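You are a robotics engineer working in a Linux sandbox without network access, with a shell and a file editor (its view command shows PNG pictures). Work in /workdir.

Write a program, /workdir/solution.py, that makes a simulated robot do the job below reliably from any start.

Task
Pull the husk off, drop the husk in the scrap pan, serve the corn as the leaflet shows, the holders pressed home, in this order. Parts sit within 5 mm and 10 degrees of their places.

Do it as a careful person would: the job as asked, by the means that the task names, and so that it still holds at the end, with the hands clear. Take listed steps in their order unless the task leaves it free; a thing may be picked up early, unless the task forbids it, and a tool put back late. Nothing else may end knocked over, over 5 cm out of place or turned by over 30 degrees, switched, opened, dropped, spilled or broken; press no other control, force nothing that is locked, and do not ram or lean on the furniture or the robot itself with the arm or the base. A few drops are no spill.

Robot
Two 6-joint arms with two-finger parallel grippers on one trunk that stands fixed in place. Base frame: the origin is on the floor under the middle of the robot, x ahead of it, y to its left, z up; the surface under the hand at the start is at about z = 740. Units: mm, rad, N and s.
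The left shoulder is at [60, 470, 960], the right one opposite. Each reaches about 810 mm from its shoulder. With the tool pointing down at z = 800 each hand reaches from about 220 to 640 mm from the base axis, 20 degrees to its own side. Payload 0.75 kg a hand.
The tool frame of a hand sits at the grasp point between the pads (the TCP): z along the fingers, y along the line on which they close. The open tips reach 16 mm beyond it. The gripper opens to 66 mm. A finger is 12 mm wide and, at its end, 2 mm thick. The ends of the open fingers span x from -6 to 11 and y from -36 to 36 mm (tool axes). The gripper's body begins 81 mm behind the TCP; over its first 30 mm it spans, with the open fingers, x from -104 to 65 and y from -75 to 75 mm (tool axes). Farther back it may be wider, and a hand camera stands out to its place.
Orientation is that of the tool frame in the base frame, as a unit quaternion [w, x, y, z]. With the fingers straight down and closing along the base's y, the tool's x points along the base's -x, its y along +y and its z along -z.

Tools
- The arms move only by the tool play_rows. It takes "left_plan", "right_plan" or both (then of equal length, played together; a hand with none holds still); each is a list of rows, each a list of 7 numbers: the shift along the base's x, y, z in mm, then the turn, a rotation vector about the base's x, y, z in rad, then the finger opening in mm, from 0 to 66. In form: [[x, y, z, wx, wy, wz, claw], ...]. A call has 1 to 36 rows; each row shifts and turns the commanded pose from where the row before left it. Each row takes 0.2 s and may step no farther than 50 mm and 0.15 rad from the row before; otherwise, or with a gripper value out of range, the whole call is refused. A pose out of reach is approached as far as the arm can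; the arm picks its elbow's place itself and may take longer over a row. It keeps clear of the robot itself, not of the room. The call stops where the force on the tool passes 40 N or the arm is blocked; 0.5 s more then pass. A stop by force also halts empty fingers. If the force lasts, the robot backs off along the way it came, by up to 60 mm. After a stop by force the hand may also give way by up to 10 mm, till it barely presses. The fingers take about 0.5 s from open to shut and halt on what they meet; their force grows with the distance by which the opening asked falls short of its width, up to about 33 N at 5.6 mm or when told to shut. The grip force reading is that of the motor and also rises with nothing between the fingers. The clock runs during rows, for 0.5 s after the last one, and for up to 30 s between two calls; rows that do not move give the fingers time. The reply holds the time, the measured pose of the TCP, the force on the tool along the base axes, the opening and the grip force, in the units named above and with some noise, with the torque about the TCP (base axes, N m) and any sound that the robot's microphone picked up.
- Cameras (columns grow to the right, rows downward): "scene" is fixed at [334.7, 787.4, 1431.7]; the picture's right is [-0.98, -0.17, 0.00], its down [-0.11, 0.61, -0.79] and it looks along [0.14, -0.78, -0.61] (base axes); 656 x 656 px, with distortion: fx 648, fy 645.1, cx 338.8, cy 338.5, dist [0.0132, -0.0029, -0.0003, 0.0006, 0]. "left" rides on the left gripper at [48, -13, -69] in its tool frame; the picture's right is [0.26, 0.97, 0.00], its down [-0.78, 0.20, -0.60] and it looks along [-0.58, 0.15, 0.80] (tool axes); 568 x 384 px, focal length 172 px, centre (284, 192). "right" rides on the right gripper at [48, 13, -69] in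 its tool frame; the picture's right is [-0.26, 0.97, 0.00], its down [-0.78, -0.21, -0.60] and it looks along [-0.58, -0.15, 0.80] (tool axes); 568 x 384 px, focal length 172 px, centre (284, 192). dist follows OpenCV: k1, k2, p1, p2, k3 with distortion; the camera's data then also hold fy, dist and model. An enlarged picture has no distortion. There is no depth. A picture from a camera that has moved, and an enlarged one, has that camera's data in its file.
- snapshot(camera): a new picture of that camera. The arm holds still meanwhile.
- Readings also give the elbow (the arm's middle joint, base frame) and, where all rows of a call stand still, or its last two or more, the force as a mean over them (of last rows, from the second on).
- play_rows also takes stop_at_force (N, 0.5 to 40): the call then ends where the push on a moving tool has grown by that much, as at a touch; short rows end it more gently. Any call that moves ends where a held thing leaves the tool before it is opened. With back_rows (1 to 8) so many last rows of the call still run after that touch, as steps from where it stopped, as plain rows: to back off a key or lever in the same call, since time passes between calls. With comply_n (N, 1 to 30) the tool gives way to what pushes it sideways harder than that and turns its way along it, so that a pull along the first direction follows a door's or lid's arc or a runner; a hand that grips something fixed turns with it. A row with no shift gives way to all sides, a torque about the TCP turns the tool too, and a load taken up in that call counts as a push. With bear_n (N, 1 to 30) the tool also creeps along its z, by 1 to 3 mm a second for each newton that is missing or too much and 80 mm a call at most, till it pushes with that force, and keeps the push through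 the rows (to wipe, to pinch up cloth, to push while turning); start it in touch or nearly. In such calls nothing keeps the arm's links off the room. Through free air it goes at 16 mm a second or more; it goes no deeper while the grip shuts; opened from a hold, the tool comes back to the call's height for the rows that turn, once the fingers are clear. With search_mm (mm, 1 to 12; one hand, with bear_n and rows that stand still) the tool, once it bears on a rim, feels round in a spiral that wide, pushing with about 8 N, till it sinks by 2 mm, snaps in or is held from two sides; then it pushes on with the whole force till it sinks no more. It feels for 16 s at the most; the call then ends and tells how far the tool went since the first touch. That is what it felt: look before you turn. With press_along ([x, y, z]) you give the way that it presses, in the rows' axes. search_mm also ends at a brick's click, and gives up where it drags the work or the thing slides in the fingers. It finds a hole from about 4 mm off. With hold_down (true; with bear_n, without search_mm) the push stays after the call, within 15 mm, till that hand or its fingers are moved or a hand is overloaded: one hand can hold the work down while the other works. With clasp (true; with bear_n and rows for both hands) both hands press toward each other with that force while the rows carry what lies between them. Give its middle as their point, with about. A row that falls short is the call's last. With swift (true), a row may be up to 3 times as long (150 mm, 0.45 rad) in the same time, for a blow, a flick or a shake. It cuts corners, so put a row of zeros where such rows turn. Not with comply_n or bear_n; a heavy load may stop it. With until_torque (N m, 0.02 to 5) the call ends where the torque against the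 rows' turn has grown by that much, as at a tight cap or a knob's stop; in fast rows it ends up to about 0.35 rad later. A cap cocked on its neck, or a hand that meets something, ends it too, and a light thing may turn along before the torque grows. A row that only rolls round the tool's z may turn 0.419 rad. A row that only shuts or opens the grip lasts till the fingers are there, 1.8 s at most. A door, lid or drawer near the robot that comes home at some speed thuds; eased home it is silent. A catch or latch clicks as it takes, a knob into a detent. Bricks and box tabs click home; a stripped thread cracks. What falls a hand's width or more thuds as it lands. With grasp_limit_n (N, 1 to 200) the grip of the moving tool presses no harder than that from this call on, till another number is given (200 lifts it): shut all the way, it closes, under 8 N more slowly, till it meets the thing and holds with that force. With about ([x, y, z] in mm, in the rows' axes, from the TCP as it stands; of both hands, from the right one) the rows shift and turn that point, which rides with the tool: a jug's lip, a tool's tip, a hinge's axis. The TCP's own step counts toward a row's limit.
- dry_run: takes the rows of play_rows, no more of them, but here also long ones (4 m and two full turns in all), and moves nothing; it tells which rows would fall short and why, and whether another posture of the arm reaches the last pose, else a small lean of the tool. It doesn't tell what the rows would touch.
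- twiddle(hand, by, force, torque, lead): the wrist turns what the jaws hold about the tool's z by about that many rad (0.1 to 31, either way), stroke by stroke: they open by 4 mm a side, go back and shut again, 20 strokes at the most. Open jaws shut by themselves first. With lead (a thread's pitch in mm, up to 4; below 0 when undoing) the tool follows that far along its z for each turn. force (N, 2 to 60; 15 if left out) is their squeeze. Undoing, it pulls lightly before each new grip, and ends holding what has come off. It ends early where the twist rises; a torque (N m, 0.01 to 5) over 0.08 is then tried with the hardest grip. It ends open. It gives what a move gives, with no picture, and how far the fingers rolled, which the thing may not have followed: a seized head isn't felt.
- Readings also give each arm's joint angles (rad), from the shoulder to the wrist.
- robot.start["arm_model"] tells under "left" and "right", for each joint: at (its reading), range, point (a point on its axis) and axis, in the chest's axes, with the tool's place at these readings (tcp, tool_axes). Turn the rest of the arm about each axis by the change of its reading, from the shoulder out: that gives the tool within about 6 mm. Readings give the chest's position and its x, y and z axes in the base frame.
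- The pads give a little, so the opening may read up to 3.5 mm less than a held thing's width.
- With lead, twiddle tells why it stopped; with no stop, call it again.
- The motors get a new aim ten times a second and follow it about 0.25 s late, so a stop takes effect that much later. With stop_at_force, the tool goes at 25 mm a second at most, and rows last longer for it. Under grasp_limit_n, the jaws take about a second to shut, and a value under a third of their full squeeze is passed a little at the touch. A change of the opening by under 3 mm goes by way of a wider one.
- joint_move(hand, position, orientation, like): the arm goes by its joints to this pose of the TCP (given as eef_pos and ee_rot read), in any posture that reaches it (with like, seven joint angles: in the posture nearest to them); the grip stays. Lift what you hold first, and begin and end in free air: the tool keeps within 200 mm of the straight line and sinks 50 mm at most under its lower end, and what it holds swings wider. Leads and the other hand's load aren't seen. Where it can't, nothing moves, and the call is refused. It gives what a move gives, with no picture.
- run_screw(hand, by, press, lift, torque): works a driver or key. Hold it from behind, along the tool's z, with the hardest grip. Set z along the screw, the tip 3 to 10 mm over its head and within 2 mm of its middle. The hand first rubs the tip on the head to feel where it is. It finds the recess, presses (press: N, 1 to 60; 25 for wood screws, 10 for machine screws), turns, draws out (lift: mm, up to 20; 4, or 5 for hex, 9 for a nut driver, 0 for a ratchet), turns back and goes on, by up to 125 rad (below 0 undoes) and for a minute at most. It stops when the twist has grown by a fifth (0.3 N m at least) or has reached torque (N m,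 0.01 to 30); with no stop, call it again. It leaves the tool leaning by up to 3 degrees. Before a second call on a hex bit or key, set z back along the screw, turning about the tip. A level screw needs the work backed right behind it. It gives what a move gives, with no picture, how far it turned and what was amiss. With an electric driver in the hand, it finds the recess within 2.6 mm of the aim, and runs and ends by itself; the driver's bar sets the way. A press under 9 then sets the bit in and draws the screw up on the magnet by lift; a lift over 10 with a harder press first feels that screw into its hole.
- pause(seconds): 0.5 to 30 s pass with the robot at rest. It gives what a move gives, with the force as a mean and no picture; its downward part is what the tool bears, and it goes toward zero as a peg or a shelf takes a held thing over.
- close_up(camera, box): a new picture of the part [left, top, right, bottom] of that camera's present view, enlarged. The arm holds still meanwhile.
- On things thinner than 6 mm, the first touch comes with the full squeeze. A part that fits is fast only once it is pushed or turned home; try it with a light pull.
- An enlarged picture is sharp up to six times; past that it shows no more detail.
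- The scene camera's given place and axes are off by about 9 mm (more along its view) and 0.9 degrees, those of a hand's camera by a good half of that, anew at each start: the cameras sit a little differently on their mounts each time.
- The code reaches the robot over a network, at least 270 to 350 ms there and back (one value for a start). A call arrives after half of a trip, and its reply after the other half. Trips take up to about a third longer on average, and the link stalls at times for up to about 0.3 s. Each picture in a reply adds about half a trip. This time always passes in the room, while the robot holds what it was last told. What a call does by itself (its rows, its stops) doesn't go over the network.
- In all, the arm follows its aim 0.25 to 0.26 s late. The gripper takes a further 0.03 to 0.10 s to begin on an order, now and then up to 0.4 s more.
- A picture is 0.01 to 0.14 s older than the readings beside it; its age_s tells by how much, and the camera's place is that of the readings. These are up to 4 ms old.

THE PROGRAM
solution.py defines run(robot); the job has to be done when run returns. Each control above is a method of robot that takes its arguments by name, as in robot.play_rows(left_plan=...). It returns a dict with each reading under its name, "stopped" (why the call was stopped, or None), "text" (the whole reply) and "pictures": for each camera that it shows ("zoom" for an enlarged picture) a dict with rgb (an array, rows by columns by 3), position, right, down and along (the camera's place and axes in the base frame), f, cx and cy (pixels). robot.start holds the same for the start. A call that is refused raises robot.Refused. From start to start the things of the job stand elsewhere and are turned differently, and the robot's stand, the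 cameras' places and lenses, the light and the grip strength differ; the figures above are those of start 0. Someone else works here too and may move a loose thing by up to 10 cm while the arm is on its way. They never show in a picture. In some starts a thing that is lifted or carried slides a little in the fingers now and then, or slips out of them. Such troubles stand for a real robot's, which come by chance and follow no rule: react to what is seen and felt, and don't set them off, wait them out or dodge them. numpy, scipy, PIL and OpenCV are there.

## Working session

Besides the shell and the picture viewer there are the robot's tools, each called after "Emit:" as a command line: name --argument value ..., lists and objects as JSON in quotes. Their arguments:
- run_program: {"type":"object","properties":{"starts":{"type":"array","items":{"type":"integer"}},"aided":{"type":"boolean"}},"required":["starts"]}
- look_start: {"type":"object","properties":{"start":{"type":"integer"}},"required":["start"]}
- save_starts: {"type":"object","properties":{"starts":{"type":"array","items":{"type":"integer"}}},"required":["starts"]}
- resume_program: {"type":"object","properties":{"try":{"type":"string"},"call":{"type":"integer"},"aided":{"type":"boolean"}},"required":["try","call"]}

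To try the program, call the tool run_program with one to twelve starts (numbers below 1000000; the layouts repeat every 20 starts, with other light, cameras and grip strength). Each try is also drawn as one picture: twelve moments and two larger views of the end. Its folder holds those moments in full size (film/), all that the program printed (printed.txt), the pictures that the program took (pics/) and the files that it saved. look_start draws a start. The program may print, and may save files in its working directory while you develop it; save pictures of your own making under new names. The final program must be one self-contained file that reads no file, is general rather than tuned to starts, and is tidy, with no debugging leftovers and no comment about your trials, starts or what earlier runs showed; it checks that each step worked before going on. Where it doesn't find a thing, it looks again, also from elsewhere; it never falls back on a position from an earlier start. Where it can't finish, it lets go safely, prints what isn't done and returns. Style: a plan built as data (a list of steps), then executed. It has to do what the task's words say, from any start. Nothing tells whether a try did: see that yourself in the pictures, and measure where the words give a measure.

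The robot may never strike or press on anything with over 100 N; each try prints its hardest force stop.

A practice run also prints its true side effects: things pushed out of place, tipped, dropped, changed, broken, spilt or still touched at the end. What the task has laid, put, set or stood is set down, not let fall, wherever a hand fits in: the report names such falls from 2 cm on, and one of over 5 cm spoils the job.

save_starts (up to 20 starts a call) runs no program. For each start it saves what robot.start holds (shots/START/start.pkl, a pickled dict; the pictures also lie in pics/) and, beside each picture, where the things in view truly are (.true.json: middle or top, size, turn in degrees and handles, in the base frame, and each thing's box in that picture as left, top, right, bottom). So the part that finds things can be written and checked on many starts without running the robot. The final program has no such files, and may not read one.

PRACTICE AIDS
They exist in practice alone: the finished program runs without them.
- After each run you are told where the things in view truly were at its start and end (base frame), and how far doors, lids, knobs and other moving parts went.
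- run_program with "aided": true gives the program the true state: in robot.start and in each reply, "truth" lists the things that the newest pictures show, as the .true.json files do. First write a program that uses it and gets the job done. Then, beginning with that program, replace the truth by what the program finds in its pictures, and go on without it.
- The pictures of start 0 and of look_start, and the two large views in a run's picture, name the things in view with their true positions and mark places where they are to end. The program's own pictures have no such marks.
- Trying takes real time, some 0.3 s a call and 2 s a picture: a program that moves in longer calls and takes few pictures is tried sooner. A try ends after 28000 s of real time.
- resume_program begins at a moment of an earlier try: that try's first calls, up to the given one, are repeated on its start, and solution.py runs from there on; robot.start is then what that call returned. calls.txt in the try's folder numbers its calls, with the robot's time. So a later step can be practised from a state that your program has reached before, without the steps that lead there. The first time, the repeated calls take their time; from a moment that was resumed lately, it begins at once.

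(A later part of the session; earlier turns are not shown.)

```bash
cd /workdir && cat src/r_holders.py && cat dev/t83.py && cat dev/lib.py && cat dev/dbg.py
```

```text
# ---------------------------------------------------------------- the holders

GIVE = vec(10, 4.8, 4.3, 20, 10.5, 25) / 1000      # rad by which the joints yield to 1 N m
RISES = (0, 1.5, -1.5, 0, 3, -3, 0.8, -0.8, 4.5)   # heights at which a spike is tried, from the likeliest one
TEST_DEPTH = 5.0                                   # how far a spike is sent to find out whether it goes in


def top_grips(scene):
    return lambda place: standing_grips(in_hand(-37, 37, 10.5), heading_of(scene.block.R[:, 1]), 20, 0, 35)


def side_grips(place):
    return [grip for angle in (68, 65) for grip in standing_grips(in_hand(angle, 21, 7), -35 * DEG, 30, 10, 30, 5)]


def floor_grips(place):
    return lying_grips(place, (70, 62, 78), 17, depth=9.5, up=45)


def overhand_grips(place):
    return lying_grips(place, (90, -90, 70, -70, 110, -110), 20, depth=9.5, up=45)


def lay_for(rig, scene, hand, taker):
    """A hand lays its holder down where the taker can get it crosswise. The step then starts anew."""
    put_aside(rig, scene, hand, vec(320, -130 * INWARD[taker.side], 0),
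              lambda place: 300 * (choose_grip(scene, taker, hand.thing, floor_grips, place) is None))
    raise Trouble(f"a holder had to be laid within reach of the {taker.side} hand")


def lay_handy(rig, scene, arm, holders):
    """Lays one of these fallen holders where this hand can take it, if either hand can get at one."""
    for holder, hand in itertools.product(holders, (arm, rig.other(arm))):
        if choose_grip(scene, hand, holder, overhand_grips):
            empty_hand(rig, scene, hand)
            take(rig, scene, hand, holder, overhand_grips)
            lay_for(rig, scene, hand, arm)


def draw_holder(rig, scene, grips, far):
    """The right hand draws a holder out of the block: from the leftmost row, the far or the near one."""
    def turn_of(holder):
        x, y, _ = scene.block.inner(holder.pose.p)
        return -y - (0.2 if far else -0.2) * x

    holders = sorted((holder for holder in scene.loose(HOLDER) if holder.upright), key=turn_of)
    take(rig, scene, *first_in_reach(scene, [rig.right], holders, grips), grips, top_grips(scene))
    rig.move(rig.right, rig.right.pose.shifted(35 * UP), speed=50, free=False)
    check_hold(rig.right)


def fetch_holder(rig, scene, arm):
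    """Gets a holder into a hand, crosswise. The left one is passed those from the block by the right one."""
    left, right = rig.arms
    if not (right.thing and stands_in_hand(right)):
        holders = find(rig, scene, HOLDER)
        standing, fallen = ([holder for holder in holders if holder.upright == way] for way in (True, False))
        own = [holder for holder in fallen
               if not (standing and choose_grip(scene, rig.other(arm), holder, floor_grips))]
        for holder in own if arm is left else fallen:
            if choose_grip(scene, arm, holder, floor_grips):
                return take(rig, scene, arm, holder, floor_grips)
        lay_handy(rig, scene, arm, own)
        if arm is right:
            if any(choose_grip(scene, right, holder, side_grips) for holder in standing):
                return draw_holder(rig, scene, side_grips, far=False)
            if not left.thing:
                fetch_holder(rig, scene, left)
            lay_for(rig, scene, left, right)
        empty_hand(rig, scene, right)
        draw_holder(rig, scene, top_grips(scene), far=True)
    hand_over(rig, scene, right, along(vec(370, 120, 860), vec(0, -np.sin(16 * DEG), np.cos(16 * DEG))), vec(0, -1, 0),
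              lambda place: [Grip(in_hand(70, 14, 10.5), unit(np.cross(place.R[:, 2], [1, 0, 0])), back=35)])


class End:
    """One end of a cob, and the hand that presses a holder into it.

    Gaps are those between the collar and the end face as it was first seen."""

    def __init__(self, arm, cob):
        self.arm, self.cob = arm, cob
        self.out = -INWARD[arm.side] * np.sign(cob.axis[1]) * unit(cob.axis * [1, 1, 0])
        self.hole = vec(*cob.pose.p[:2], TABLE + COB_AXIS_Z) + COB_END * self.out
        self.wrist, self.lift = UP, np.zeros(3)      # the side on which the wrist is; how far over the hole it aims
        self.moved = None                            # how far the face has gone outward since it was first seen
        self.picture = self.pictured = None          # the end before the spike touched it, and how far it had moved
        self.force = 0.0

    def pose(self, gap, shift=0):
        return aim(self.arm.held, along(self.hole + gap * self.out + shift, self.out), self.wrist)

    @property
    def gap(self):
        return ((self.arm.pose * self.arm.held).p - self.hole) @ self.out

    @property
    def aside(self):
        """How far the collar is off the hole's axis."""
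        return (self.arm.pose * self.arm.held).p - self.hole - self.gap * self.out

    @property
    def entered(self):
        return self.arm.side in self.cob.holders

    def choose_wrist(self, rig, scene):
        """Leans the hand so that it has room. A holder that sits too badly for that is laid down to be taken anew."""
        def squeeze(wrist):
            self.wrist = wrist
            return scene.squeeze(self.arm, [self.pose(LINE_UP), self.pose(4)], self.arm.width, scene.served, graze=2.5)

        self.wrist = roomiest(banked(along(self.hole, self.out), (0, 6, -6, 12, -12, 18, -18)), squeeze)
        if self.wrist is None:
            empty_hand(rig, scene, self.arm)
            raise Trouble(f"the {self.arm.side} hand has no room beside the cob")

    def come_near(self, rig, scene):
        arm = self.arm
        self.choose_wrist(rig, scene)
        rig.go(arm, self.pose(LINE_UP + 3, 32 * UP), alone=False)
        check_hold(arm)
        see_held(rig, arm)
        self.choose_wrist(rig, scene)
        log("wrist", self.wrist * 57, arm.held.p)
        rig.move(arm, self.pose(LINE_UP + 4, 32 * UP), self.pose(LINE_UP + 2), speed=50)
        check_hold(arm)

    def take_hold(self, rig, scene):
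        """Grips the holder that already sticks in this end."""
        take(rig, scene, self.arm, self.cob.holders[self.arm.side],
             lambda place: [Grip(in_hand(70, 17, 6), wrist, up=50) for wrist in banked(place, (0, 6, -6, 12, -12))])
        self.arm.bound, self.moved, self.wrist = True, 0.0, -self.arm.pose.R[:, 2]
        self.hole = (self.arm.pose * self.arm.held).p - self.gap * self.out

    def see_hole(self, rig):
        """Looks at the holder and the hole in one picture.

        If the hole does not show, it looks from farther back, for a cob that may have come along with the spike."""
        arm, guess = self.arm, self.hole + (self.moved or 0) * self.out
        face = along(guess, self.out).outer(turned_part((0, 24)))
        for nearer in (0, 4, 8, 0):
            arm.thing.pose = arm.pose * arm.held
            view = rig.look_closely(arm, np.vstack([arm.thing.surroundings(), face]))
            see_held(rig, arm, view)
            ray = find_hole(view, guess + nearer * self.out, self.out, 11 if self.moved is None else 4.5)
            if ray is not None:
                hole = view.pose.p + ray * (guess[2] - view.pose.p[2]) / ray[2]
                log("hole", arm.side, view.name[:4], hole - guess)
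                self.moved = 0.0 if self.moved is None else (hole - self.hole) @ self.out
                self.hole = hole - self.moved * self.out
                return
            rig.move(arm, arm.pose.shifted(5 * self.out + 3.5 * UP), speed=25)
        raise Trouble(f"the {arm.side} hand does not see the hole in the cob")

    def push(self, gap, force):
        """The command that takes the collar to this gap along the hole's axis, against a force if that isn't None."""
        arm = self.arm
        command = arm.steer(self.pose(gap, self.lift), self.out * (force is not None))
        harder, self.force = (force or 0) - self.force, force or 0
        return command + GIVE * joint_torques(arm.side, arm.aim, -harder * self.out, self.hole)

    def depth(self, rig):
        """How deep the spike is seen to be in the cob."""
        shift = cob_shift(self.picture, rig.look(self.arm), self.hole + self.pictured * self.out, self.out)
        self.moved = self.gap - SPIKE if shift is None else self.pictured + shift
        return SPIKE - self.gap + self.moved

    def note_entry(self):
        """From now on the hand keeps to where the spike has gone in, and bears the cob rather than leans on it."""
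        self.cob.holders[self.arm.side] = self.arm.thing
        self.arm.thing.placed = self.arm.bound = True
        self.arm.rise += 0.6 * (self.lift[2] - self.arm.rise)
        self.lift = (self.lift + self.aside) / 2 + 0.7 * UP


def push(rig, gaps, force=None):
    rig.ease({end.arm: end.push(gap, force) for end, gap in gaps.items()})
    log("push", force and round(force), *[f"{g:.1f}:{e.gap:.1f}{e.aside[[0, 2]].round(1)}F{e.arm.force[1]}" for e, g in gaps.items()])
    check_hold(*rig.arms)


def line_up(rig, ends, rise):
    """Glides the spikes to just before their holes, and this much above them."""
    for end in ends:
        end.see_hole(rig)
        end.lift, end.force = (end.arm.rise + rise) * UP, 0.0
    for ahead in (5.2, 3.7, 2.6, 1.8):
        push(rig, {end: end.moved + SPIKE + ahead for end in ends})
    for _ in range(3):
        astray = [end for end in ends if np.linalg.norm(np.cross(end.arm.error, end.out)) > 0.7]
        if astray:
            push(rig, {end: end.moved + SPIKE + 1.5 for end in astray})
    for end in ends:
        end.picture, end.pictured = rig.look(end.arm), end.moved


def try_spikes(rig, ends):
    """Sends spikes that are lined up against their holes, and a little farther if it isn't clear that they go in."""
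    for depth, force in ((0, 0), (2, 1), (TEST_DEPTH, 2)):
        push(rig, {end: end.moved + SPIKE - depth for end in ends}, force)
    depths = {end: end.depth(rig) for end in ends}
    log("depth", [(end.arm.side, round(d, 1)) for end, d in depths.items()])
    unsure = [end for end in ends if 1.2 < depths[end] < 3.3]
    if unsure:
        push(rig, {end: end.pictured + SPIKE - TEST_DEPTH - 2.5 * (end in unsure) for end in ends}, 3)
        depths = {end: end.depth(rig) for end in ends}
        log("depth", [(end.arm.side, round(d, 1)) for end, d in depths.items()])
    for end in ends:
        if depths[end] >= 3.3:
            end.note_entry()


def enter(rig, ends):
    """Gets both spikes into their holes; a spike that misses is tried at another height."""
    for rise in RISES:
        outside = [end for end in ends if not end.entered]
        if not outside:
            return
        line_up(rig, outside, rise)
        try_spikes(rig, outside)
        missed = [end for end in ends if not end.entered]
        if len(missed) == 1 and len(outside) == 2:
            # The spike that is in goes deeper and backs the cob; the other one stops the cob where it lay.
            for shift, force in ((3, 4), (TEST_DEPTH, 4), (TEST_DEPTH, 0)):
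                push(rig, {end: SPIKE - TEST_DEPTH + (-shift if end.entered else shift) for end in ends}, force)
        for end in missed:
            end.moved = end.gap - SPIKE + (TEST_DEPTH / 2 if len(outside) == 1 else 0)
        if missed:
            rig.follow({end.arm: end.arm.line(end.pose(end.moved + LINE_UP + 2)) for end in missed}, 25, free=False)
    if not all(end.entered for end in ends):
        raise Trouble("a spike does not go into its hole")


def press_home(rig, ends, centring):
    """Presses both holders in against each other, and brings the cob to the middle of its groove meanwhile."""
    left, right = ends
    firsts = np.maximum([end.gap - end.moved for end in ends], 0)
    snaps, force, lead = rig.snaps + max(1, np.sum(firsts > 1.5)), 2.0, (left.moved - right.moved) / 2

    def press(gap):
        nonlocal lead
        gaps = np.minimum(gap, firsts)
        push(rig, {left: gaps[0] + lead, right: gaps[1] - lead}, force)
        lead = np.clip(lead + 0.5 * (centring - (left.gap - gaps[0] - right.gap + gaps[1]) / 2), -9, 9)
        return (left.gap + right.gap - gaps.sum()) / 2

    for gap in (11, 8, 5, 2, *[0] * 10):
        behind = press(gap)
        if force >= 30 or rig.snaps >= snaps:
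            break
        force = min(force + np.clip(1.2 * behind, 3 * (gap == 0), 5), 30)
    left.cob.presses += 1 + (rig.snaps >= snaps)
    for force in (0.5 * force, 0, 0):
        press(0)


def see_stuck(rig, end):
    """The holder in a cob's end as the left hand sees it, or else the hand on that side from nearer by; or None."""
    holder = Thing(HOLDER, along(end.hole, end.out))
    for arm, again in ((rig.left, False), (end.arm, True)):
        if again:
            rig.go(arm, viewpoint(arm, end.hole + HANDLE / 2 * end.out, 70, 25, 0, 190))
        view = rig.look_closely(arm, holder.surroundings())
        fit = fit_stuck(view, holder.pose)
        log("collar", view.name[:4], round(fit.quality, 2), end.cob.pose.inner(fit.pose.p))
        if fit.quality > (0.35 if abs(holder.pose.inner(fit.pose.p)[0]) < 3 else 0.62):
            holder.pose, holder.placed = fit.pose, True
            return holder
    return None


def holders_home(rig, scene, number):
    """Looks from above how a cob and its holders lie. Returns whether all three are where they belong."""
    arm, cob = rig.left, scene.served[number]
    rig.go(arm, viewpoint(arm, cob.pose.p - 15 * scene.server.R[:, 1], 90, 20, 0, 225))
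    stuck, cob.holders, cob.doubted = list(cob.holders.values()), {}, False
    mislay(scene, *stuck)
    laid = check_laid(rig, scene, arm, cob, number, 9 if stuck else 5.5)
    for hand in rig.arms if cob in scene.things else ():
        missing = [thing for thing in scene.lost if thing.kind is HOLDER]
        holder = missing and not hand.thing and see_stuck(rig, End(hand, cob))
        if holder:
            scene.lost.remove(missing[-1])
            cob.holders[hand.side] = holder
            scene.things += [holder] * bool(laid)
    if not laid:
        scene.served.pop()
        cob.doubted = bool(cob.holders)
        raise Setback("the cob has left its place")
    collars = [scene.groove(number).inner(holder.pose.p)[2] for holder in cob.holders.values()]
    log("collars", np.round(collars, 1))
    play = min(2.5 * cob.presses, 5)
    return len(collars) == 2 and np.ptp(collars) < 2 * COB_END + play and abs(np.mean(collars)) < 3.8


def fit_holders(rig, scene, number):
    cob = scene.served[number]
    if cob.doubted and holders_home(rig, scene, number):
        return
    ends = [End(arm, cob) for arm in rig.arms]
    for end in ends:
        if end.entered:
            empty_hand(rig, scene, end.arm)
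    for end in ends:
        if not end.entered and not end.arm.thing:
            fetch_holder(rig, scene, end.arm)
    cob.doubted = True
    for end in sorted(ends, key=lambda end: end.entered):
        (end.take_hold if end.entered else end.come_near)(rig, scene)
    enter(rig, ends)
    press_home(rig, ends, -scene.server.inner(cob.pose.p)[1])
    for end in ends:
        let_go(rig, scene, end.arm, up=55)
    cob.pose = scene.groove(number)
    if not holders_home(rig, scene, number):
        raise Trouble("the holders are not home, or the cob is not in the middle")


def look_over(rig, scene, number):
    """Looks at a served cob once more. If it has been pushed along its groove, a hand moves it back by a holder."""
    cob = scene.served[number]
    for _ in range(3):
        rig.go(rig.left, viewpoint(rig.left, cob.pose.p - 15 * scene.server.R[:, 1], 90, 20, 0, 225))
        fit = fit_round(check_server(rig, scene, rig.left), COB, cob.pose, LYING)
        off = scene.server.inner(fit.pose.p)[1]
        log("over", number, round(fit.quality, 2), round(off, 1))
        if fit.quality < 0.6 or abs(off) < 4.8:
            return
        cob.pose = scene.groove(number).shifted(off * scene.server.R[:, 1])
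        end = End(rig.left if off > 0 else rig.right, cob)
        cob.holders[end.arm.side].pose = along(end.hole, end.out)
        end.take_hold(rig, scene)
        for part in (0.3, 0.6, 0.9, 1):
            push(rig, {end: -part * abs(off)})
        let_go(rig, scene, end.arm, up=55)
        cob.pose = scene.groove(number)
    raise Trouble("a cob does not lie in the middle of its groove")
exec(open('lib.py').read()); VERB=False
def greens(v,pose,first,last):
    x, z = np.meshgrid(np.arange(-12, 13, 3), np.arange(first, last, 3))
    top = pose.outer(np.stack([x, np.full(x.shape, 21), z], -1))
    return greenness(v.sample(v.image, v.project(top)))
rows=[]
for f in g1('0[34]*_start*/v0*_left_survey_left.png'):
    run=os.path.dirname(f)
    ss=sorted(int(s.split('state')[-1][:-4]) for s in glob.glob(run+'/state*.pkl'))
    try:
        for c in ss:
            rig,scene=state(os.path.basename(run),c)
            if scene.board: break
    except Exception as e: continue
    v=loadb(f)
    ear=[t for t in scene.things if t.kind is EAR]
    if not ear: continue
    ear=ear[0]
    if not v.shows(v.project(ear.pose.p),20): continue
    def st(p): return [np.percentile(greens(v,p,-30,70),q) for q in (50,75)]+[np.percentile(greens(v,p,-70,-42),q) for q in (50,75)]
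    e=st(ear.pose); rev=st(along(ear.pose.p+56*ear.axis,-ear.axis))
    cs=[st(along(t.pose.p+4*UP,s*t.axis)) for t in scene.things if t.kind is COB for s in (1,-1)]
    rows.append((f[13:-21],e,rev,cs))
sc=lambda s,k: min(s[k]-0.004, s[k]-s[2+k]-0.005)*1000
for k in (0,1):
    print('pct',k); 
    print(' ear ',np.sort([sc(r[1],k) for r in rows])[:14].round(1))
    print(' rev ',np.sort([sc(r[2],k) for r in rows])[-8:].round(1))
    print(' cob ',np.sort([sc(c,k) for r in rows for c in r[3]])[-8:].round(1))
print(len(rows))
import pickle,glob,time,json,sys
exec(''.join(open(f).read() for f in sorted(glob.glob('/workdir/src/[a-y]_*.py'))))
def log(*a):
    if VERB: print(*a)
VERB=True
np.set_printoptions(precision=2,suppress=True,linewidth=200)
def start(st): return pickle.load(open(f'/workdir/shots/{st}/start.pkl','rb'))
def things(st): return json.load(open(f'/workdir/shots/{st}/pics/000_scene.true.json'))['things']
class FakeArm: pass
def loadv(f):
    """view saved by the harness"""
    f=f.replace('.png','').replace('.pkl',''); d=pickle.load(open(f+'.pkl','rb')); R=d['R']
    v=View(dict(rgb=cv2.imread(f+'.png')[:,:,::-1],f=d['f'],cx=d['centre'][0],cy=d['centre'][1],position=d['p'],right=R[:,0],down=R[:,1],along=R[:,2]))
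    v.arms={}
    for side,a in d['arms'].items():
        arm=Arm.__new__(Arm); arm.side=side; arm.reading=a['reading']; arm.offset=a['offset']; arm.mount=Pose(a['mp'],a['mR']); arm.width=a['width']; arm.thing=None; arm.held=a.get('held') and Pose(*a['held']); v.arms[side]=arm
    if d['side']: v.arm=v.arms[d['side']]; v.reading=v.arm.reading; v.width=v.arm.width
    v.truth=d['truth']; v.server=d['server'] and Pose(*d['server']); v.name=f; v.d=d
    return v
def rectify(v,P,ur,vr,s):
    u=np.arange(ur[0],ur[1],1/s); w=np.arange(vr[1],vr[0],-1/s); U,V=np.meshgrid(u,w)
    im=v.sample(v.rgb,v.project(P.outer(np.stack([U,V,0*U],-1)))).copy()
    for a in range(int(np.ceil(ur[0]/10)*10),int(ur[1]),10):
        x=int((a-ur[0])*s); cv2.line(im,(x,0),(x,8),(255,0,0),1)
        if a%20==0: cv2.putText(im,str(a),(x-10,20),0,.35,(255,0,0),1)
    for a in range(int(np.ceil(vr[0]/10)*10),int(vr[1]),10):
        y=int((vr[1]-a)*s); cv2.line(im,(0,y),(8,y),(255,0,0),1); cv2.putText(im,str(a),(10,y+4),0,.35,(255,0,0),1)
    return im
def save(im,f='/workdir/dev/m1.png'): cv2.imwrite(f,im[:,:,::-1])
def g1(p): return sorted(glob.glob('/workdir/runs/'+p))
def draw(v,fit,im=None,s=1):
    im=cv2.resize(v.rgb,None,fx=s,fy=s,interpolation=cv2.INTER_CUBIC) if im is None else im
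    if fit is not None and fit.score>0:
        for p,g in zip(fit.at,fit.good): cv2.circle(im,(int(p[0]*s),int(p[1]*s)),1,(255,0,255) if g else (255,0,0),-1)
    return im
def label(im,t): cv2.putText(im,str(t),(3,12),0,.42,(255,0,255),1); return im
def grid(ims,c):
    ims=list(ims); ims+=[0*ims[0]]*(-len(ims)%c); return np.vstack([np.hstack(ims[i:i+c]) for i in range(0,len(ims),c)])
import os
def gains_of(run,side):
    f=f'{run}/gains_{side}.npy'
    if not os.path.exists(f):
        vs=[loadv(g) for g in sorted(glob.glob(run+f'/v*_{side}_calibrate.png'))]
        if not vs: return np.ones(3)
        gs=[]
        for v in vs:
            fit=seek_server(v)
            if fit: gs.append(white_balance([v],fit.server))
        np.save(f,np.median(gs,0))
    return np.load(f)
def loadb(f):
    v=loadv(f)
    if v.arm:
        g=v.d['arms'][v.arm.side].get('gains')
        v.balance(gains_of(os.path.dirname(f),v.arm.side) if g is None else g)
        k=v.d['arms'][v.arm.side].get('kind')
        if k: v.cargo=(v.arm.pose*v.arm.held).outer({k.name:k for k in (HOLDER,COB,HUSK,CROCK,EAR)}[k].points)
    return v
_src=open('/workdir/dev/dbg.py').read(); KINDS={k.name:k for k in (HOLDER,COB,HUSK,CROCK,EAR)}
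exec(_src[_src.index('def thaw'):_src.index('def mark')])
def state(run,call=None):
    fs=sorted(glob.glob(f'/workdir/runs/{run}/state*.pkl'),key=lambda f:int(f.split('state')[-1][:-4]))
    top,memo,i,_=pickle.load(open(fs[-1] if call is None else f'/workdir/runs/{run}/state{call}.pkl','rb')); scene,L,R=thaw(top,memo,{})
    rig=Rig.__new__(Rig); rig.left,rig.right,rig.arms=L,R,(L,R); return rig,scene


# ---- development harness
import pickle, time, traceback, inspect
np.set_printoptions(precision=1, suppress=True, linewidth=250)
G = {}
def stamp(): return f"[{G.get('clock',0):.0f}s #{G.get('calls',0)}]"
def log(*a): open('log.txt', 'a').write(' '.join(map(str, (stamp(),) + a)).replace('np.float64', '').replace('np.float32', '') + '\n')
def say(*a): log(*a); print(stamp(), *a)
class Tap:
    def __init__(s, r): s.r = r; s.start = r.start; s.Refused = r.Refused; G['truth'] = r.start.get('truth')
    def __getattr__(s, n):
        def f(**k):
            out = getattr(s.r, n)(**k); G['calls'] = G.get('calls', 0) + 1; G['clock'] = out.get('clock', G.get('clock', 0))
            if out.get('truth'): G['truth'] = out['truth']
            if out.get('stopped'): log('STOPPED', n, out['stopped'])
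            t = out.get('text', '')
            for line in t.splitlines():
                if any(w in line.lower() for w in ('heard', 'short')): log('TEXT', line[:200])
            return out
        return f
_read = Arm.read
def read(arm, reply): _read(arm, reply); arm.force = np.array(reply[arm.side + '_contact_force'])
Arm.read = read
_look = Rig.look
def look(rig, arm=None, box=None, tag=None):
    v = _look(rig, arm, box); n = G['pic'] = G.get('pic', 0) + 1
    tag = tag or [f.function for f in inspect.stack()[1:5] if f.function not in ('look_closely', 'lookouts')][0]
    name = f"v{n:03d}_{arm.side if arm else 'scene'}_{tag}"
    cv2.imwrite(name + '.png', v.rgb[:, :, ::-1]); sc = G['scene']
    d = dict(f=v.f, centre=v.centre, p=v.pose.p, R=v.pose.R, truth=G.get('truth'), side=arm and arm.side, call=G.get('calls'),
             arms={a.side: dict(reading=a.reading, offset=a.offset, mp=a.mount.p, mR=a.mount.R, width=a.width, gains=a.gains, kind=a.thing and a.thing.kind.name, held=a.thing and (a.held.p, a.held.R)) for a in rig.arms},
             server=sc.server and (sc.server.p, sc.server.R), things=[(t.kind.name, t.pose.p, t.pose.R, t.placed) for t in sc.things])
    pickle.dump(d, open(name + '.pkl', 'wb')); v.name = name
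    return v
Rig.look = look
_play = Rig.play
def play(rig, commands, hold=0):
    pre = {a: (a.command.copy(), a.reading.copy()) for a in commands}
    try: _play(rig, commands, hold)
    finally:
        with open('moves.pkl', 'ab') as f:
            for a, qs in commands.items(): pickle.dump(dict(side=a.side, c0=pre[a][0], r0=pre[a][1], cs=qs, r1=a.reading.copy(), way=a.way.copy(), offset=a.offset, bound=a.bound, thing=a.thing and a.thing.kind.name, by=[x.function for x in inspect.stack()[1:4]], call=G.get('calls'), force=a.force), f)
Rig.play = play
KINDS = {k.name: k for k in (HOLDER, COB, HUSK, CROCK, EAR)}
def freeze(o, memo):
    if isinstance(o, Kind): return ('K', o.name)
    if isinstance(o, (Pose, Thing, Scene, Arm)):
        if id(o) not in memo: memo[id(o)] = None; memo[id(o)] = (type(o).__name__, {k: freeze(v, memo) for k, v in vars(o).items() if k != 'lens'})
        return ('O', id(o))
    if isinstance(o, list): return ('L', [freeze(x, memo) for x in o])
    if isinstance(o, dict): return ('D', {k: freeze(x, memo) for k, x in o.items()})
    return ('V', o)
def thaw(f, memo, made):
    if f[0] == 'K': return KINDS[f[1]]
    if f[0] == 'L': return [thaw(x, memo, made) for x in f[1]]
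    if f[0] == 'V': return f[1]
    if f[0] == 'D': return {k: thaw(x, memo, made) for k, x in f[1].items()}
    if f[1] not in made:
        c, d = memo[f[1]]; c = globals()[c]; made[f[1]] = o = c.__new__(c); vars(o).update({k: thaw(v, memo, made) for k, v in d.items()})
    return made[f[1]]
def mark(rig, scene, i):
    memo = {}; top = freeze([scene, rig.left, rig.right], memo); pickle.dump((top, memo, i, G.get('pic', 0)), open(f"state{G.get('calls', 0)}.pkl", 'wb'))
def find_state(robot):
    import glob, re; best_ = []
    for lg in glob.glob('/workdir/runs/*/log.txt'):
        for t, c in re.findall(r'\[(\d+)s #(\d+)\] =====', open(lg).read()):
            f = lg[:-7] + f'state{c}.pkl'
            if abs(int(t) - robot.start['clock']) > 5: continue
            try: memo = pickle.load(open(f, 'rb'))[1]
            except Exception: continue
            ps = [memo[d['read_pose'][1]][1]['p'][1] for c_, d in memo.values() if c_ == 'Arm']
            best_.append((round(max(np.abs(p - robot.start[s + '_eef_pos']).max() for p, s in zip(ps, ('left', 'right'))), 3), -int(f.split('/')[-2][:3]), f))
    d, _, f = min(best_); print('from', f, d); return f.split('/')[-2], int(f.split('state')[-1][:-4])
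def open_job(robot):
    tap = Tap(robot); first = 0
    if robot.start['clock'] > 0:
        RESUME = find_state(robot); top, memo, first, G['pic'] = pickle.load(open(f'/workdir/runs/{RESUME[0]}/state{RESUME[1]}.pkl', 'rb')); scene, L, R = thaw(top, memo, {}); G['calls'] = RESUME[1]
        rig = Rig.__new__(Rig); rig.robot, rig.left, rig.right, rig.arms, rig.snaps, rig.reply = tap, L, R, (L, R), 0, robot.start
        old = pickle.load(open('/workdir/shots/0/start.pkl', 'rb'))
        for a in rig.arms: a.lens = View(old['pictures'][a.side]); vars(a).setdefault("gains", np.ones(3)); vars(a).setdefault("overshoot", 1.5)
        for k, v in vars(Scene()).items(): vars(scene).setdefault(k, v)
        Thing.offers = 0
    else:
        rig, scene = Rig(tap), Scene()
    G['rig'], G['scene'] = rig, scene
    return rig, scene, first
```

```bash
cd /workdir && cat src/m_survey.py src/f_scene.py src/y_plan.py src/p_husk.py
```

```text
# ---------------------------------------------------------------- getting ready

WOOD = vec(1.135, 1, 0.815)      # the table's hue in a balanced picture


def facing(arm, target, R, distance):
    """The pose with these axes that has the target in the free part of the hand's picture."""
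    sight = R @ arm.mount.R @ unit(vec(0, -0.35, 1))
    return Pose(target - distance * sight - R @ arm.mount.p, R)


def viewpoint(arm, target, heading, lean, roll, distance):
    """A pose within reach that faces the target; angles in degrees, as for the right hand."""
    m = INWARD[arm.side]
    R = tool_axes(m * heading * DEG, lean * DEG) @ rot_z(m * roll * DEG)
    return arm.raised(facing(arm, target, R, distance))


def first_sight(rig, arm, server):
    """Looks over the middle of the table until the server is seen."""
    spots = [vec(440, y, TABLE) for y in (0, -90, 90, 0)]
    for target, distance in zip(([server.p] if server else []) + spots, (300, 300, 330, 330, 380)):
        rig.go(arm, viewpoint(arm, target, 90, 35, 0, distance))
        fit = seek_server(rig.look(arm))
        if fit:
            return fit.server
    raise Trouble("the server was not found")


def find_mount(rig, arm, server):
    for shift in (-45, -20, -70):
        above = server.outer([shift, -10 * INWARD[arm.side], 120])
        rig.go(arm, arm.raised(Pose(above, tool_axes(INWARD[arm.side] * 90 * DEG, 35 * DEG))))
        mount = calibrate_mount(rig.look(arm, (194, 100, 374, 222)))
        if mount:
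            return mount
    raise Trouble(f"the {arm.side} camera does not see its fingers")


def white_balance(views, server):
    """The gains that give the wood round the server the same hue for every camera."""
    points = np.array([(x, y, 0) for x in range(-150, 200, 4) for y in range(-130, 131, 4)])
    points = server.outer(points[box_distance(points[:, :2], vec(PLATE_X, PLATE_Y)) > 12])
    colours = np.vstack([view.sample(view.image, view.project(points))[view.shows(view.project(points))]
                         for view in views])
    wood = colours[(blueness(colours) < -0.045) & (colours.max(1) < 0.98) & (colours.min(1) > 0.3)]
    return WOOD / np.median(wood / wood[:, 1:2], 0)


def calibrate(rig):
    """Measures the joint offsets and camera mounts of both arms against the server, and returns its pose."""
    server, sightings = None, []
    for arm in rig.arms:
        server = first_sight(rig, arm, server)
        arm.mount = find_mount(rig, arm, server)
        for angles in ((90, 30, -10, 260), (110, 55, -60, 270), (-30, 40, 90, 270), (30, 40, 0, 270)):
            rig.go(arm, viewpoint(arm, server.p, *angles))
            view = rig.look(arm)
            fit = seek_server(view, server)
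            if fit:
                sightings.append((view, fit))
        rig.park(arm)
    while all(sum(view.arm is arm for view, _ in sightings) >= 3 for arm in rig.arms):
        server, errors, misses = adjust_arms(sightings, server)
        log("calibration", misses.max().round(2), min(round(float(f.share), 2) for _, f in sightings), len(misses))
        if misses.max() < 1.3:
            for arm in rig.arms:
                arm.offset, arm.mount = errors[arm][:6], arm.mount.nudged(errors[arm][6:])
                arm.gains = arm.gains * white_balance([view for view, _ in sightings if view.arm is arm], server)
            return server
        del sightings[misses.argmax()]
    raise Trouble("the views of the server do not agree")


# ---------------------------------------------------------------- what stands where

BOARD_TOP, BLOCK_TOP, PAN_FLOOR = TABLE + 12, TABLE + 36, TABLE + 4
BOARD_HALF, BLOCK_HALF, TRAY_HALF = vec(150, 137, 12), vec(45, 90, 36), vec(60, 135, 12)
PEG_ROWS = vec(-74, 2)      # along the y of the cobs' board
ROOM = 8.0      # mm that the hands like to keep from what they pass


class Thing:
    """A round thing."""

    def __init__(self, kind, pose):
        self.kind, self.pose = kind, pose
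        self.placed = False     # it has come to its place
        self.doubted = False    # it may have been pushed since it was seen
        self.offers = 0         # how often it has been held out to the other hand
        self.holders = {}       # of a cob: those that stick in it, by the side
        self.presses = 0        # how often they have been pressed in; twice for a press in which both snapped

    def seen_from(self, frame):
        return Thing(self.kind, frame.inverse() * self.pose)

    @property
    def axis(self):
        return self.pose.R[:, 2]

    @property
    def upright(self):
        return self.axis[2] > 0.9

    def distance(self, points):
        x, y, z = np.moveaxis(self.pose.inner(points), -1, 0)
        half = vec(self.kind.radius, np.ptp(self.kind.ends) / 2)
        return box_distance(np.stack([np.hypot(x, y), z - self.kind.ends.mean()], -1), half)

    def surroundings(self):
        """The corners of a box round it, with some room."""
        return self.pose.outer([(x, y, z) for x in (-1, 1) for y in (-1, 1) for z in self.kind.ends + [-9, 9]]
                               * vec(self.kind.radius + 9, self.kind.radius + 9, 1))


def hand_points(width):
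    """Points all over the side of the hand that faces the work, in the tool's frame."""
    points = []
    for z in np.r_[np.arange(-58, TIP_Z, 4.5), TIP_Z]:
        back, front, thick = (np.interp(z, FINGER_SECTIONS[:, 0], FINGER_SECTIONS[:, k]) for k in (1, 2, 3))
        points += [(x, s * (width / 2 * GAP_PER_WIDTH + t), z)
                   for x in np.linspace(back, front, 3) for t in (0, thick) for s in (-1, 1)]
    for a, b, half in (((-25, -81), (25, -81), 75), ((-25, -81), (-102, -96), 25), ((-102, -96), (-111, -117), 25),
                       ((-111, -117), (-45, -210), 35), ((40, -70), (65, -78), 35), ((65, -78), (45, -210), 35)):
        points += [(x, y, z) for x, z in np.linspace(a, b, 8) for y in np.linspace(-half, half, half // 6)]
    return np.array(points)


class Scene:
    """What is known of the table: the frames of the dishes and boards, and the things that no hand holds."""

    def __init__(self):
        self.server = self.server_found = self.pan = None
        self.board = self.tray = self.block = None      # the cobs' board, the holders' board and the block on it
        self.things = []
        self.served = []    # the cobs in their grooves
        self.lost = []      # things that are not where they were
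        self.graze = 0.5    # how far the outline of a hand may cut that of something else

    def loose(self, kind):
        return [thing for thing in self.things if thing.kind is kind and not thing.placed]

    def groove(self, number):
        return along(self.server.outer([GROOVES[number], 0, COB_AXIS_Z]), self.server.R[:, 1])

    def ring(self):
        return along(self.server.outer([RING_X, 0, PLATE_Z + CROCK_HALF]), UP)

    def move_server(self, pose):
        for thing in self.things:
            if thing.placed:
                thing.pose = pose * self.server.inverse() * thing.pose
        self.server = pose

    def boxes(self):
        """The pan and the boards: frame, half sizes and the height at which things rest on them."""
        boxes = ((self.pan, PAN_HALF, PAN_FLOOR), (self.block, BLOCK_HALF, BLOCK_TOP),
                 (self.tray, TRAY_HALF, BOARD_TOP), (self.board, BOARD_HALF, BOARD_TOP))
        return [box for box in boxes if box[0]]

    def support(self, points):
        """The heights of what lies under these points."""
        heights = [TABLE + server_height(*self.server.inner(points).T[:2])]
        heights += [top * np.all(np.abs(frame.inner(points)[:, :2]) < half[:2], 1) for frame, half, top in self.boxes()]
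        return np.max(heights, 0)

    def at_rest(self, kind, pose):
        """The pose of the standing crock, or of a lying thing, on what is under it. Over an edge, it lies tilted."""
        if kind is CROCK and pose.R[2, 2] > 0.7:
            return along(vec(*pose.p[:2], self.support(pose.p[None])[0] + CROCK_HALF), UP)
        axis, middle = unit(pose.R[:, 2] * [1, 1, 0]), kind.ends.mean()
        spots, slopes = np.ptp(kind.ends) * np.linspace(-0.4, 0.4, 17), np.linspace(-0.25, 0.25, 51)
        under = self.support(pose.p + np.outer(middle + spots, axis))
        heights = (under - np.outer(slopes, spots)).max(1) + kind.rest
        lowest = (heights + 6 * np.abs(slopes)).argmin()
        return along(vec(*pose.p[:2], heights[lowest] - slopes[lowest] * middle), axis + slopes[lowest] * UP)

    def distances(self, points, but=()):
        """How near these points come to the table, the server, and each box and thing."""
        x, y, z = self.server.inner(points).T
        found = [z, np.maximum(np.maximum(np.abs(x) - PLATE_X, np.abs(y) - PLATE_Y), z - server_height(x, y))]
        found += [box_distance(frame.inner(points), half) for frame, half, _ in self.boxes()]
        found += [thing.distance(points) for thing in self.things if thing not in but]
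        return np.array([d.min() for d in found])

    def squeeze(self, arm, poses, width, but=(), cargo=np.zeros((0, 3)), graze=0.0):
        """How tight it is for a hand in these poses: 0 with room to spare, infinite if it can't be there."""
        if any(arm.solve(pose) is None for pose in poses):
            return np.inf
        points = np.vstack([hand_points(width), cargo])
        gaps = self.distances(np.vstack([pose.outer(points) for pose in poses]), but)
        return np.inf if gaps.min() < -max(graze, self.graze) else (np.maximum(ROOM - gaps, 0) ** 2).sum()


def roomiest(options, squeeze):
    """The option with the least squeeze, earlier ones being favoured; None if none will do."""
    costs = [squeeze(option) + 0.7 * rank for rank, option in enumerate(options)]
    return options[np.argmin(costs)] if costs and min(costs) < np.inf else None


# ---------------------------------------------------------------- the plan

def get_ready(rig, scene):
    for arm in rig.arms:
        rig.sync(arm, inverse(arm.side, PARKED[arm.side]))
    scene.server = scene.server_found = calibrate(rig)


def clear_hands(rig, scene):
    for arm in rig.arms:
        rig.park(arm)


PLAN = [("measure the arms against the server", get_ready),
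        ("find the pan and the holders", survey_right),
        ("find the cobs", survey_left),
        ("pull the husk off", pull_husk),
        ("drop the husk in the scrap pan", drop_husk),
        ("make room round the server", make_room),
        *[step for number in range(4) for step in
          ((f"lay cob {number + 1} in its groove", lay_cob, number),
           (f"press the holders of cob {number + 1} home", fit_holders, number))],
        ("find the butter crock standing", ready_crock),
        ("set the butter crock in the ring", set_crock),
        *[(f"look cob {number + 1} over", look_over, number) for number in range(4)],
        ("take the hands clear", clear_hands)]
TRIES = 8      # for each step


def recover(rig, scene):
    """Takes stock after a step has failed: notes what has slipped, lets go of what is fast, and lifts the hands."""
    rig.note(rig.robot.pause(seconds=0.5))
    for arm in rig.arms:
        if slipped(arm):
            thing, arm.thing, arm.bound = arm.thing, None, False
            if thing is not rig.other(arm).thing:
                thing.pose = arm.pose * arm.held
                scene.lost.append(thing)
            rig.grip(arm, LET_GO[thing.kind])
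    for arm in rig.arms:
        if arm.bound:
            let_go(rig, scene, arm, up=55)
        elif not arm.thing and arm.claw < 20:
            rig.grip(arm, 26)
        if arm.lowest(arm.pose) < SAFE_Z - 10:
            rig.move(arm, arm.raised(arm.pose), speed=90, free=False)


def attempt(action, *arguments):
    """Carries an action out, and returns what went wrong, if anything. No failure keeps the robot from letting go."""
    try:
        action(*arguments)
    except Exception as trouble:
        log(traceback.format_exc())
        return trouble
    return None


def run(robot):
    rig, scene = Rig(robot), Scene()
    failures, index = [0] * len(PLAN), 0
    while index < len(PLAN) and failures[index] < TRIES:
        name, action, *arguments = PLAN[index]
        scene.graze = min(0.5 + 0.5 * failures[index], 2.5)
        trouble = attempt(action, rig, scene, *arguments)
        if trouble is None:
            index += 1
            continue
        print(f"Trouble at '{name}': {trouble}")
        failures[index] += 1
        index -= isinstance(trouble, Setback)
        attempt(recover, rig, scene)
    if index < len(PLAN):
        for arm in rig.arms:
            attempt(empty_hand, rig, scene, arm)
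        attempt(clear_hands, rig, scene)
        print("Not done: " + "; ".join(name for name, *_ in PLAN[index:-1]))
    else:
        print("Done.")


# ---------------------------------------------------------------- the husk

BARE_END, PULL = -55, 135      # where the cob is held, along its axis, and how far the husk is drawn


def husk_grips(place):
    return lying_grips(place, (60, 52), 55)


def end_grips(at):
    """Grips from the side of the husk's mouth."""
    return lambda place: lying_grips(place, (228, 222, 217), at, back=45, up=10)


def bring_within_reach(rig, scene, ear):
    """The left hand draws the ear along its axis until the right one can get at the bare end, and the husk has room.

    Where no such move will do, it lifts the ear and lays it where one will."""
    left, right = rig.arms

    def workable(place):
        drawn = [aim(left.held, place.shifted(mm * place.R[:, 2] + 2 * UP), -left.pose.R[:, 2]) for mm in (0, 70, PULL)]
        return (scene.squeeze(left, drawn, left.width) < np.inf and
                all(choose_grip(scene, right, ear, end_grips(at), place) for at in (BARE_END, BARE_END + 12)))

    for mm in range(0, 140, 10):
        if workable(ear.pose.shifted(-mm * ear.axis)):
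            if mm:
                rig.move(left, left.pose.shifted(-mm * ear.axis), speed=40, free=False)
            ear.pose = left.pose * left.held
            return
    left.bound = False
    put_aside(rig, scene, left, vec(340, 240, 0), lambda place: 0 if place.R[1, 2] > 0.9 else np.inf)
    raise Trouble("the right hand could not reach the bare end of the cob")


def pull_husk(rig, scene):
    left, right = rig.arms
    empty_hand(rig, scene, left)
    ear = find(rig, scene, EAR)[0]
    take(rig, scene, left, ear, husk_grips)
    left.bound = True
    bring_within_reach(rig, scene, ear)
    take(rig, scene, right, ear, end_grips(BARE_END))
    right.bound = True
    if right.width > GRIPPED[COB][1]:
        raise Trouble("the right hand has caught the husk")
    rig.move(left, left.pose.shifted(PULL * ear.axis + 2 * UP), speed=45, free=False)
    check_hold(left, right)
    drawn = ((left.pose * left.held).p - (right.pose * right.held).p) @ ear.axis
    log("drawn", drawn)
    if drawn < PULL - 18:
        raise Trouble("the husk did not come off")
    left.thing, left.bound = Thing(HUSK, left.pose * left.held), False
    right.thing = Thing(COB, right.pose * right.held)
    rig.move(right, right.pose.shifted(-4 * UP), speed=25, free=False)
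    let_go(rig, scene, right, back=45, up=15)


def look_into_pan(rig, scene):
    """Puts the pan's place right, and returns whether the husk lies in it."""
    arm, known = rig.right, scene.pan
    rig.go(arm, viewpoint(arm, known.p + 30 * UP, 90, 20, 0, 300))
    for view in itertools.chain([rig.look(arm)], (view for view, _ in lookouts(rig, known.p))):
        pan = find_pan(view, known.p)
        if pan:
            scene.pan = pan
            log("pan", view.name[:4], pan.p - known.p, round(leaves_in_pan(view, pan), 2))
            return leaves_in_pan(view, pan) > 0.07
    raise Trouble("the pan was not found")


def drop_husk(rig, scene):
    left, right = rig.arms
    if not right.thing and look_into_pan(rig, scene) and not left.thing:
        scene.lost = [thing for thing in scene.lost if thing.kind is not HUSK]
        scene.things = [thing for thing in scene.things if thing.kind is not HUSK]
        return
    if not left.thing and not right.thing:
        husk = find(rig, scene, HUSK)[0]
        direct = choose_grip(scene, right, husk, end_grips(-10))
        take(rig, scene, *((right, husk, end_grips(-10)) if direct else (left, husk, husk_grips)))
    if left.thing:
        hand_over(rig, scene, left, along(vec(380, 100, 850), level(85 * DEG)), UP, end_grips(-10))

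    def in_pan():
        return aim(right.held, along(scene.pan.outer([-62, 0, 44]), scene.pan.R[:, 0]), UP)

    rig.go(right, in_pan().shifted(vec(-140, -40, 190)))
    pan = find_pan(rig.look(right), scene.pan.p)
    log("pan again", pan and pan.p - scene.pan.p)
    if pan and np.linalg.norm(pan.p - scene.pan.p) > 12:
        scene.pan = pan
    rig.go(right, in_pan().shifted(90 * UP))
    check_hold(right)
    rig.move(right, in_pan(), speed=80)
    husk = let_go(rig, scene, right, up=110)
    mislay(scene, husk)
    if not look_into_pan(rig, scene):
        raise Trouble("the husk is not seen in the pan")
    scene.lost.remove(husk)
```

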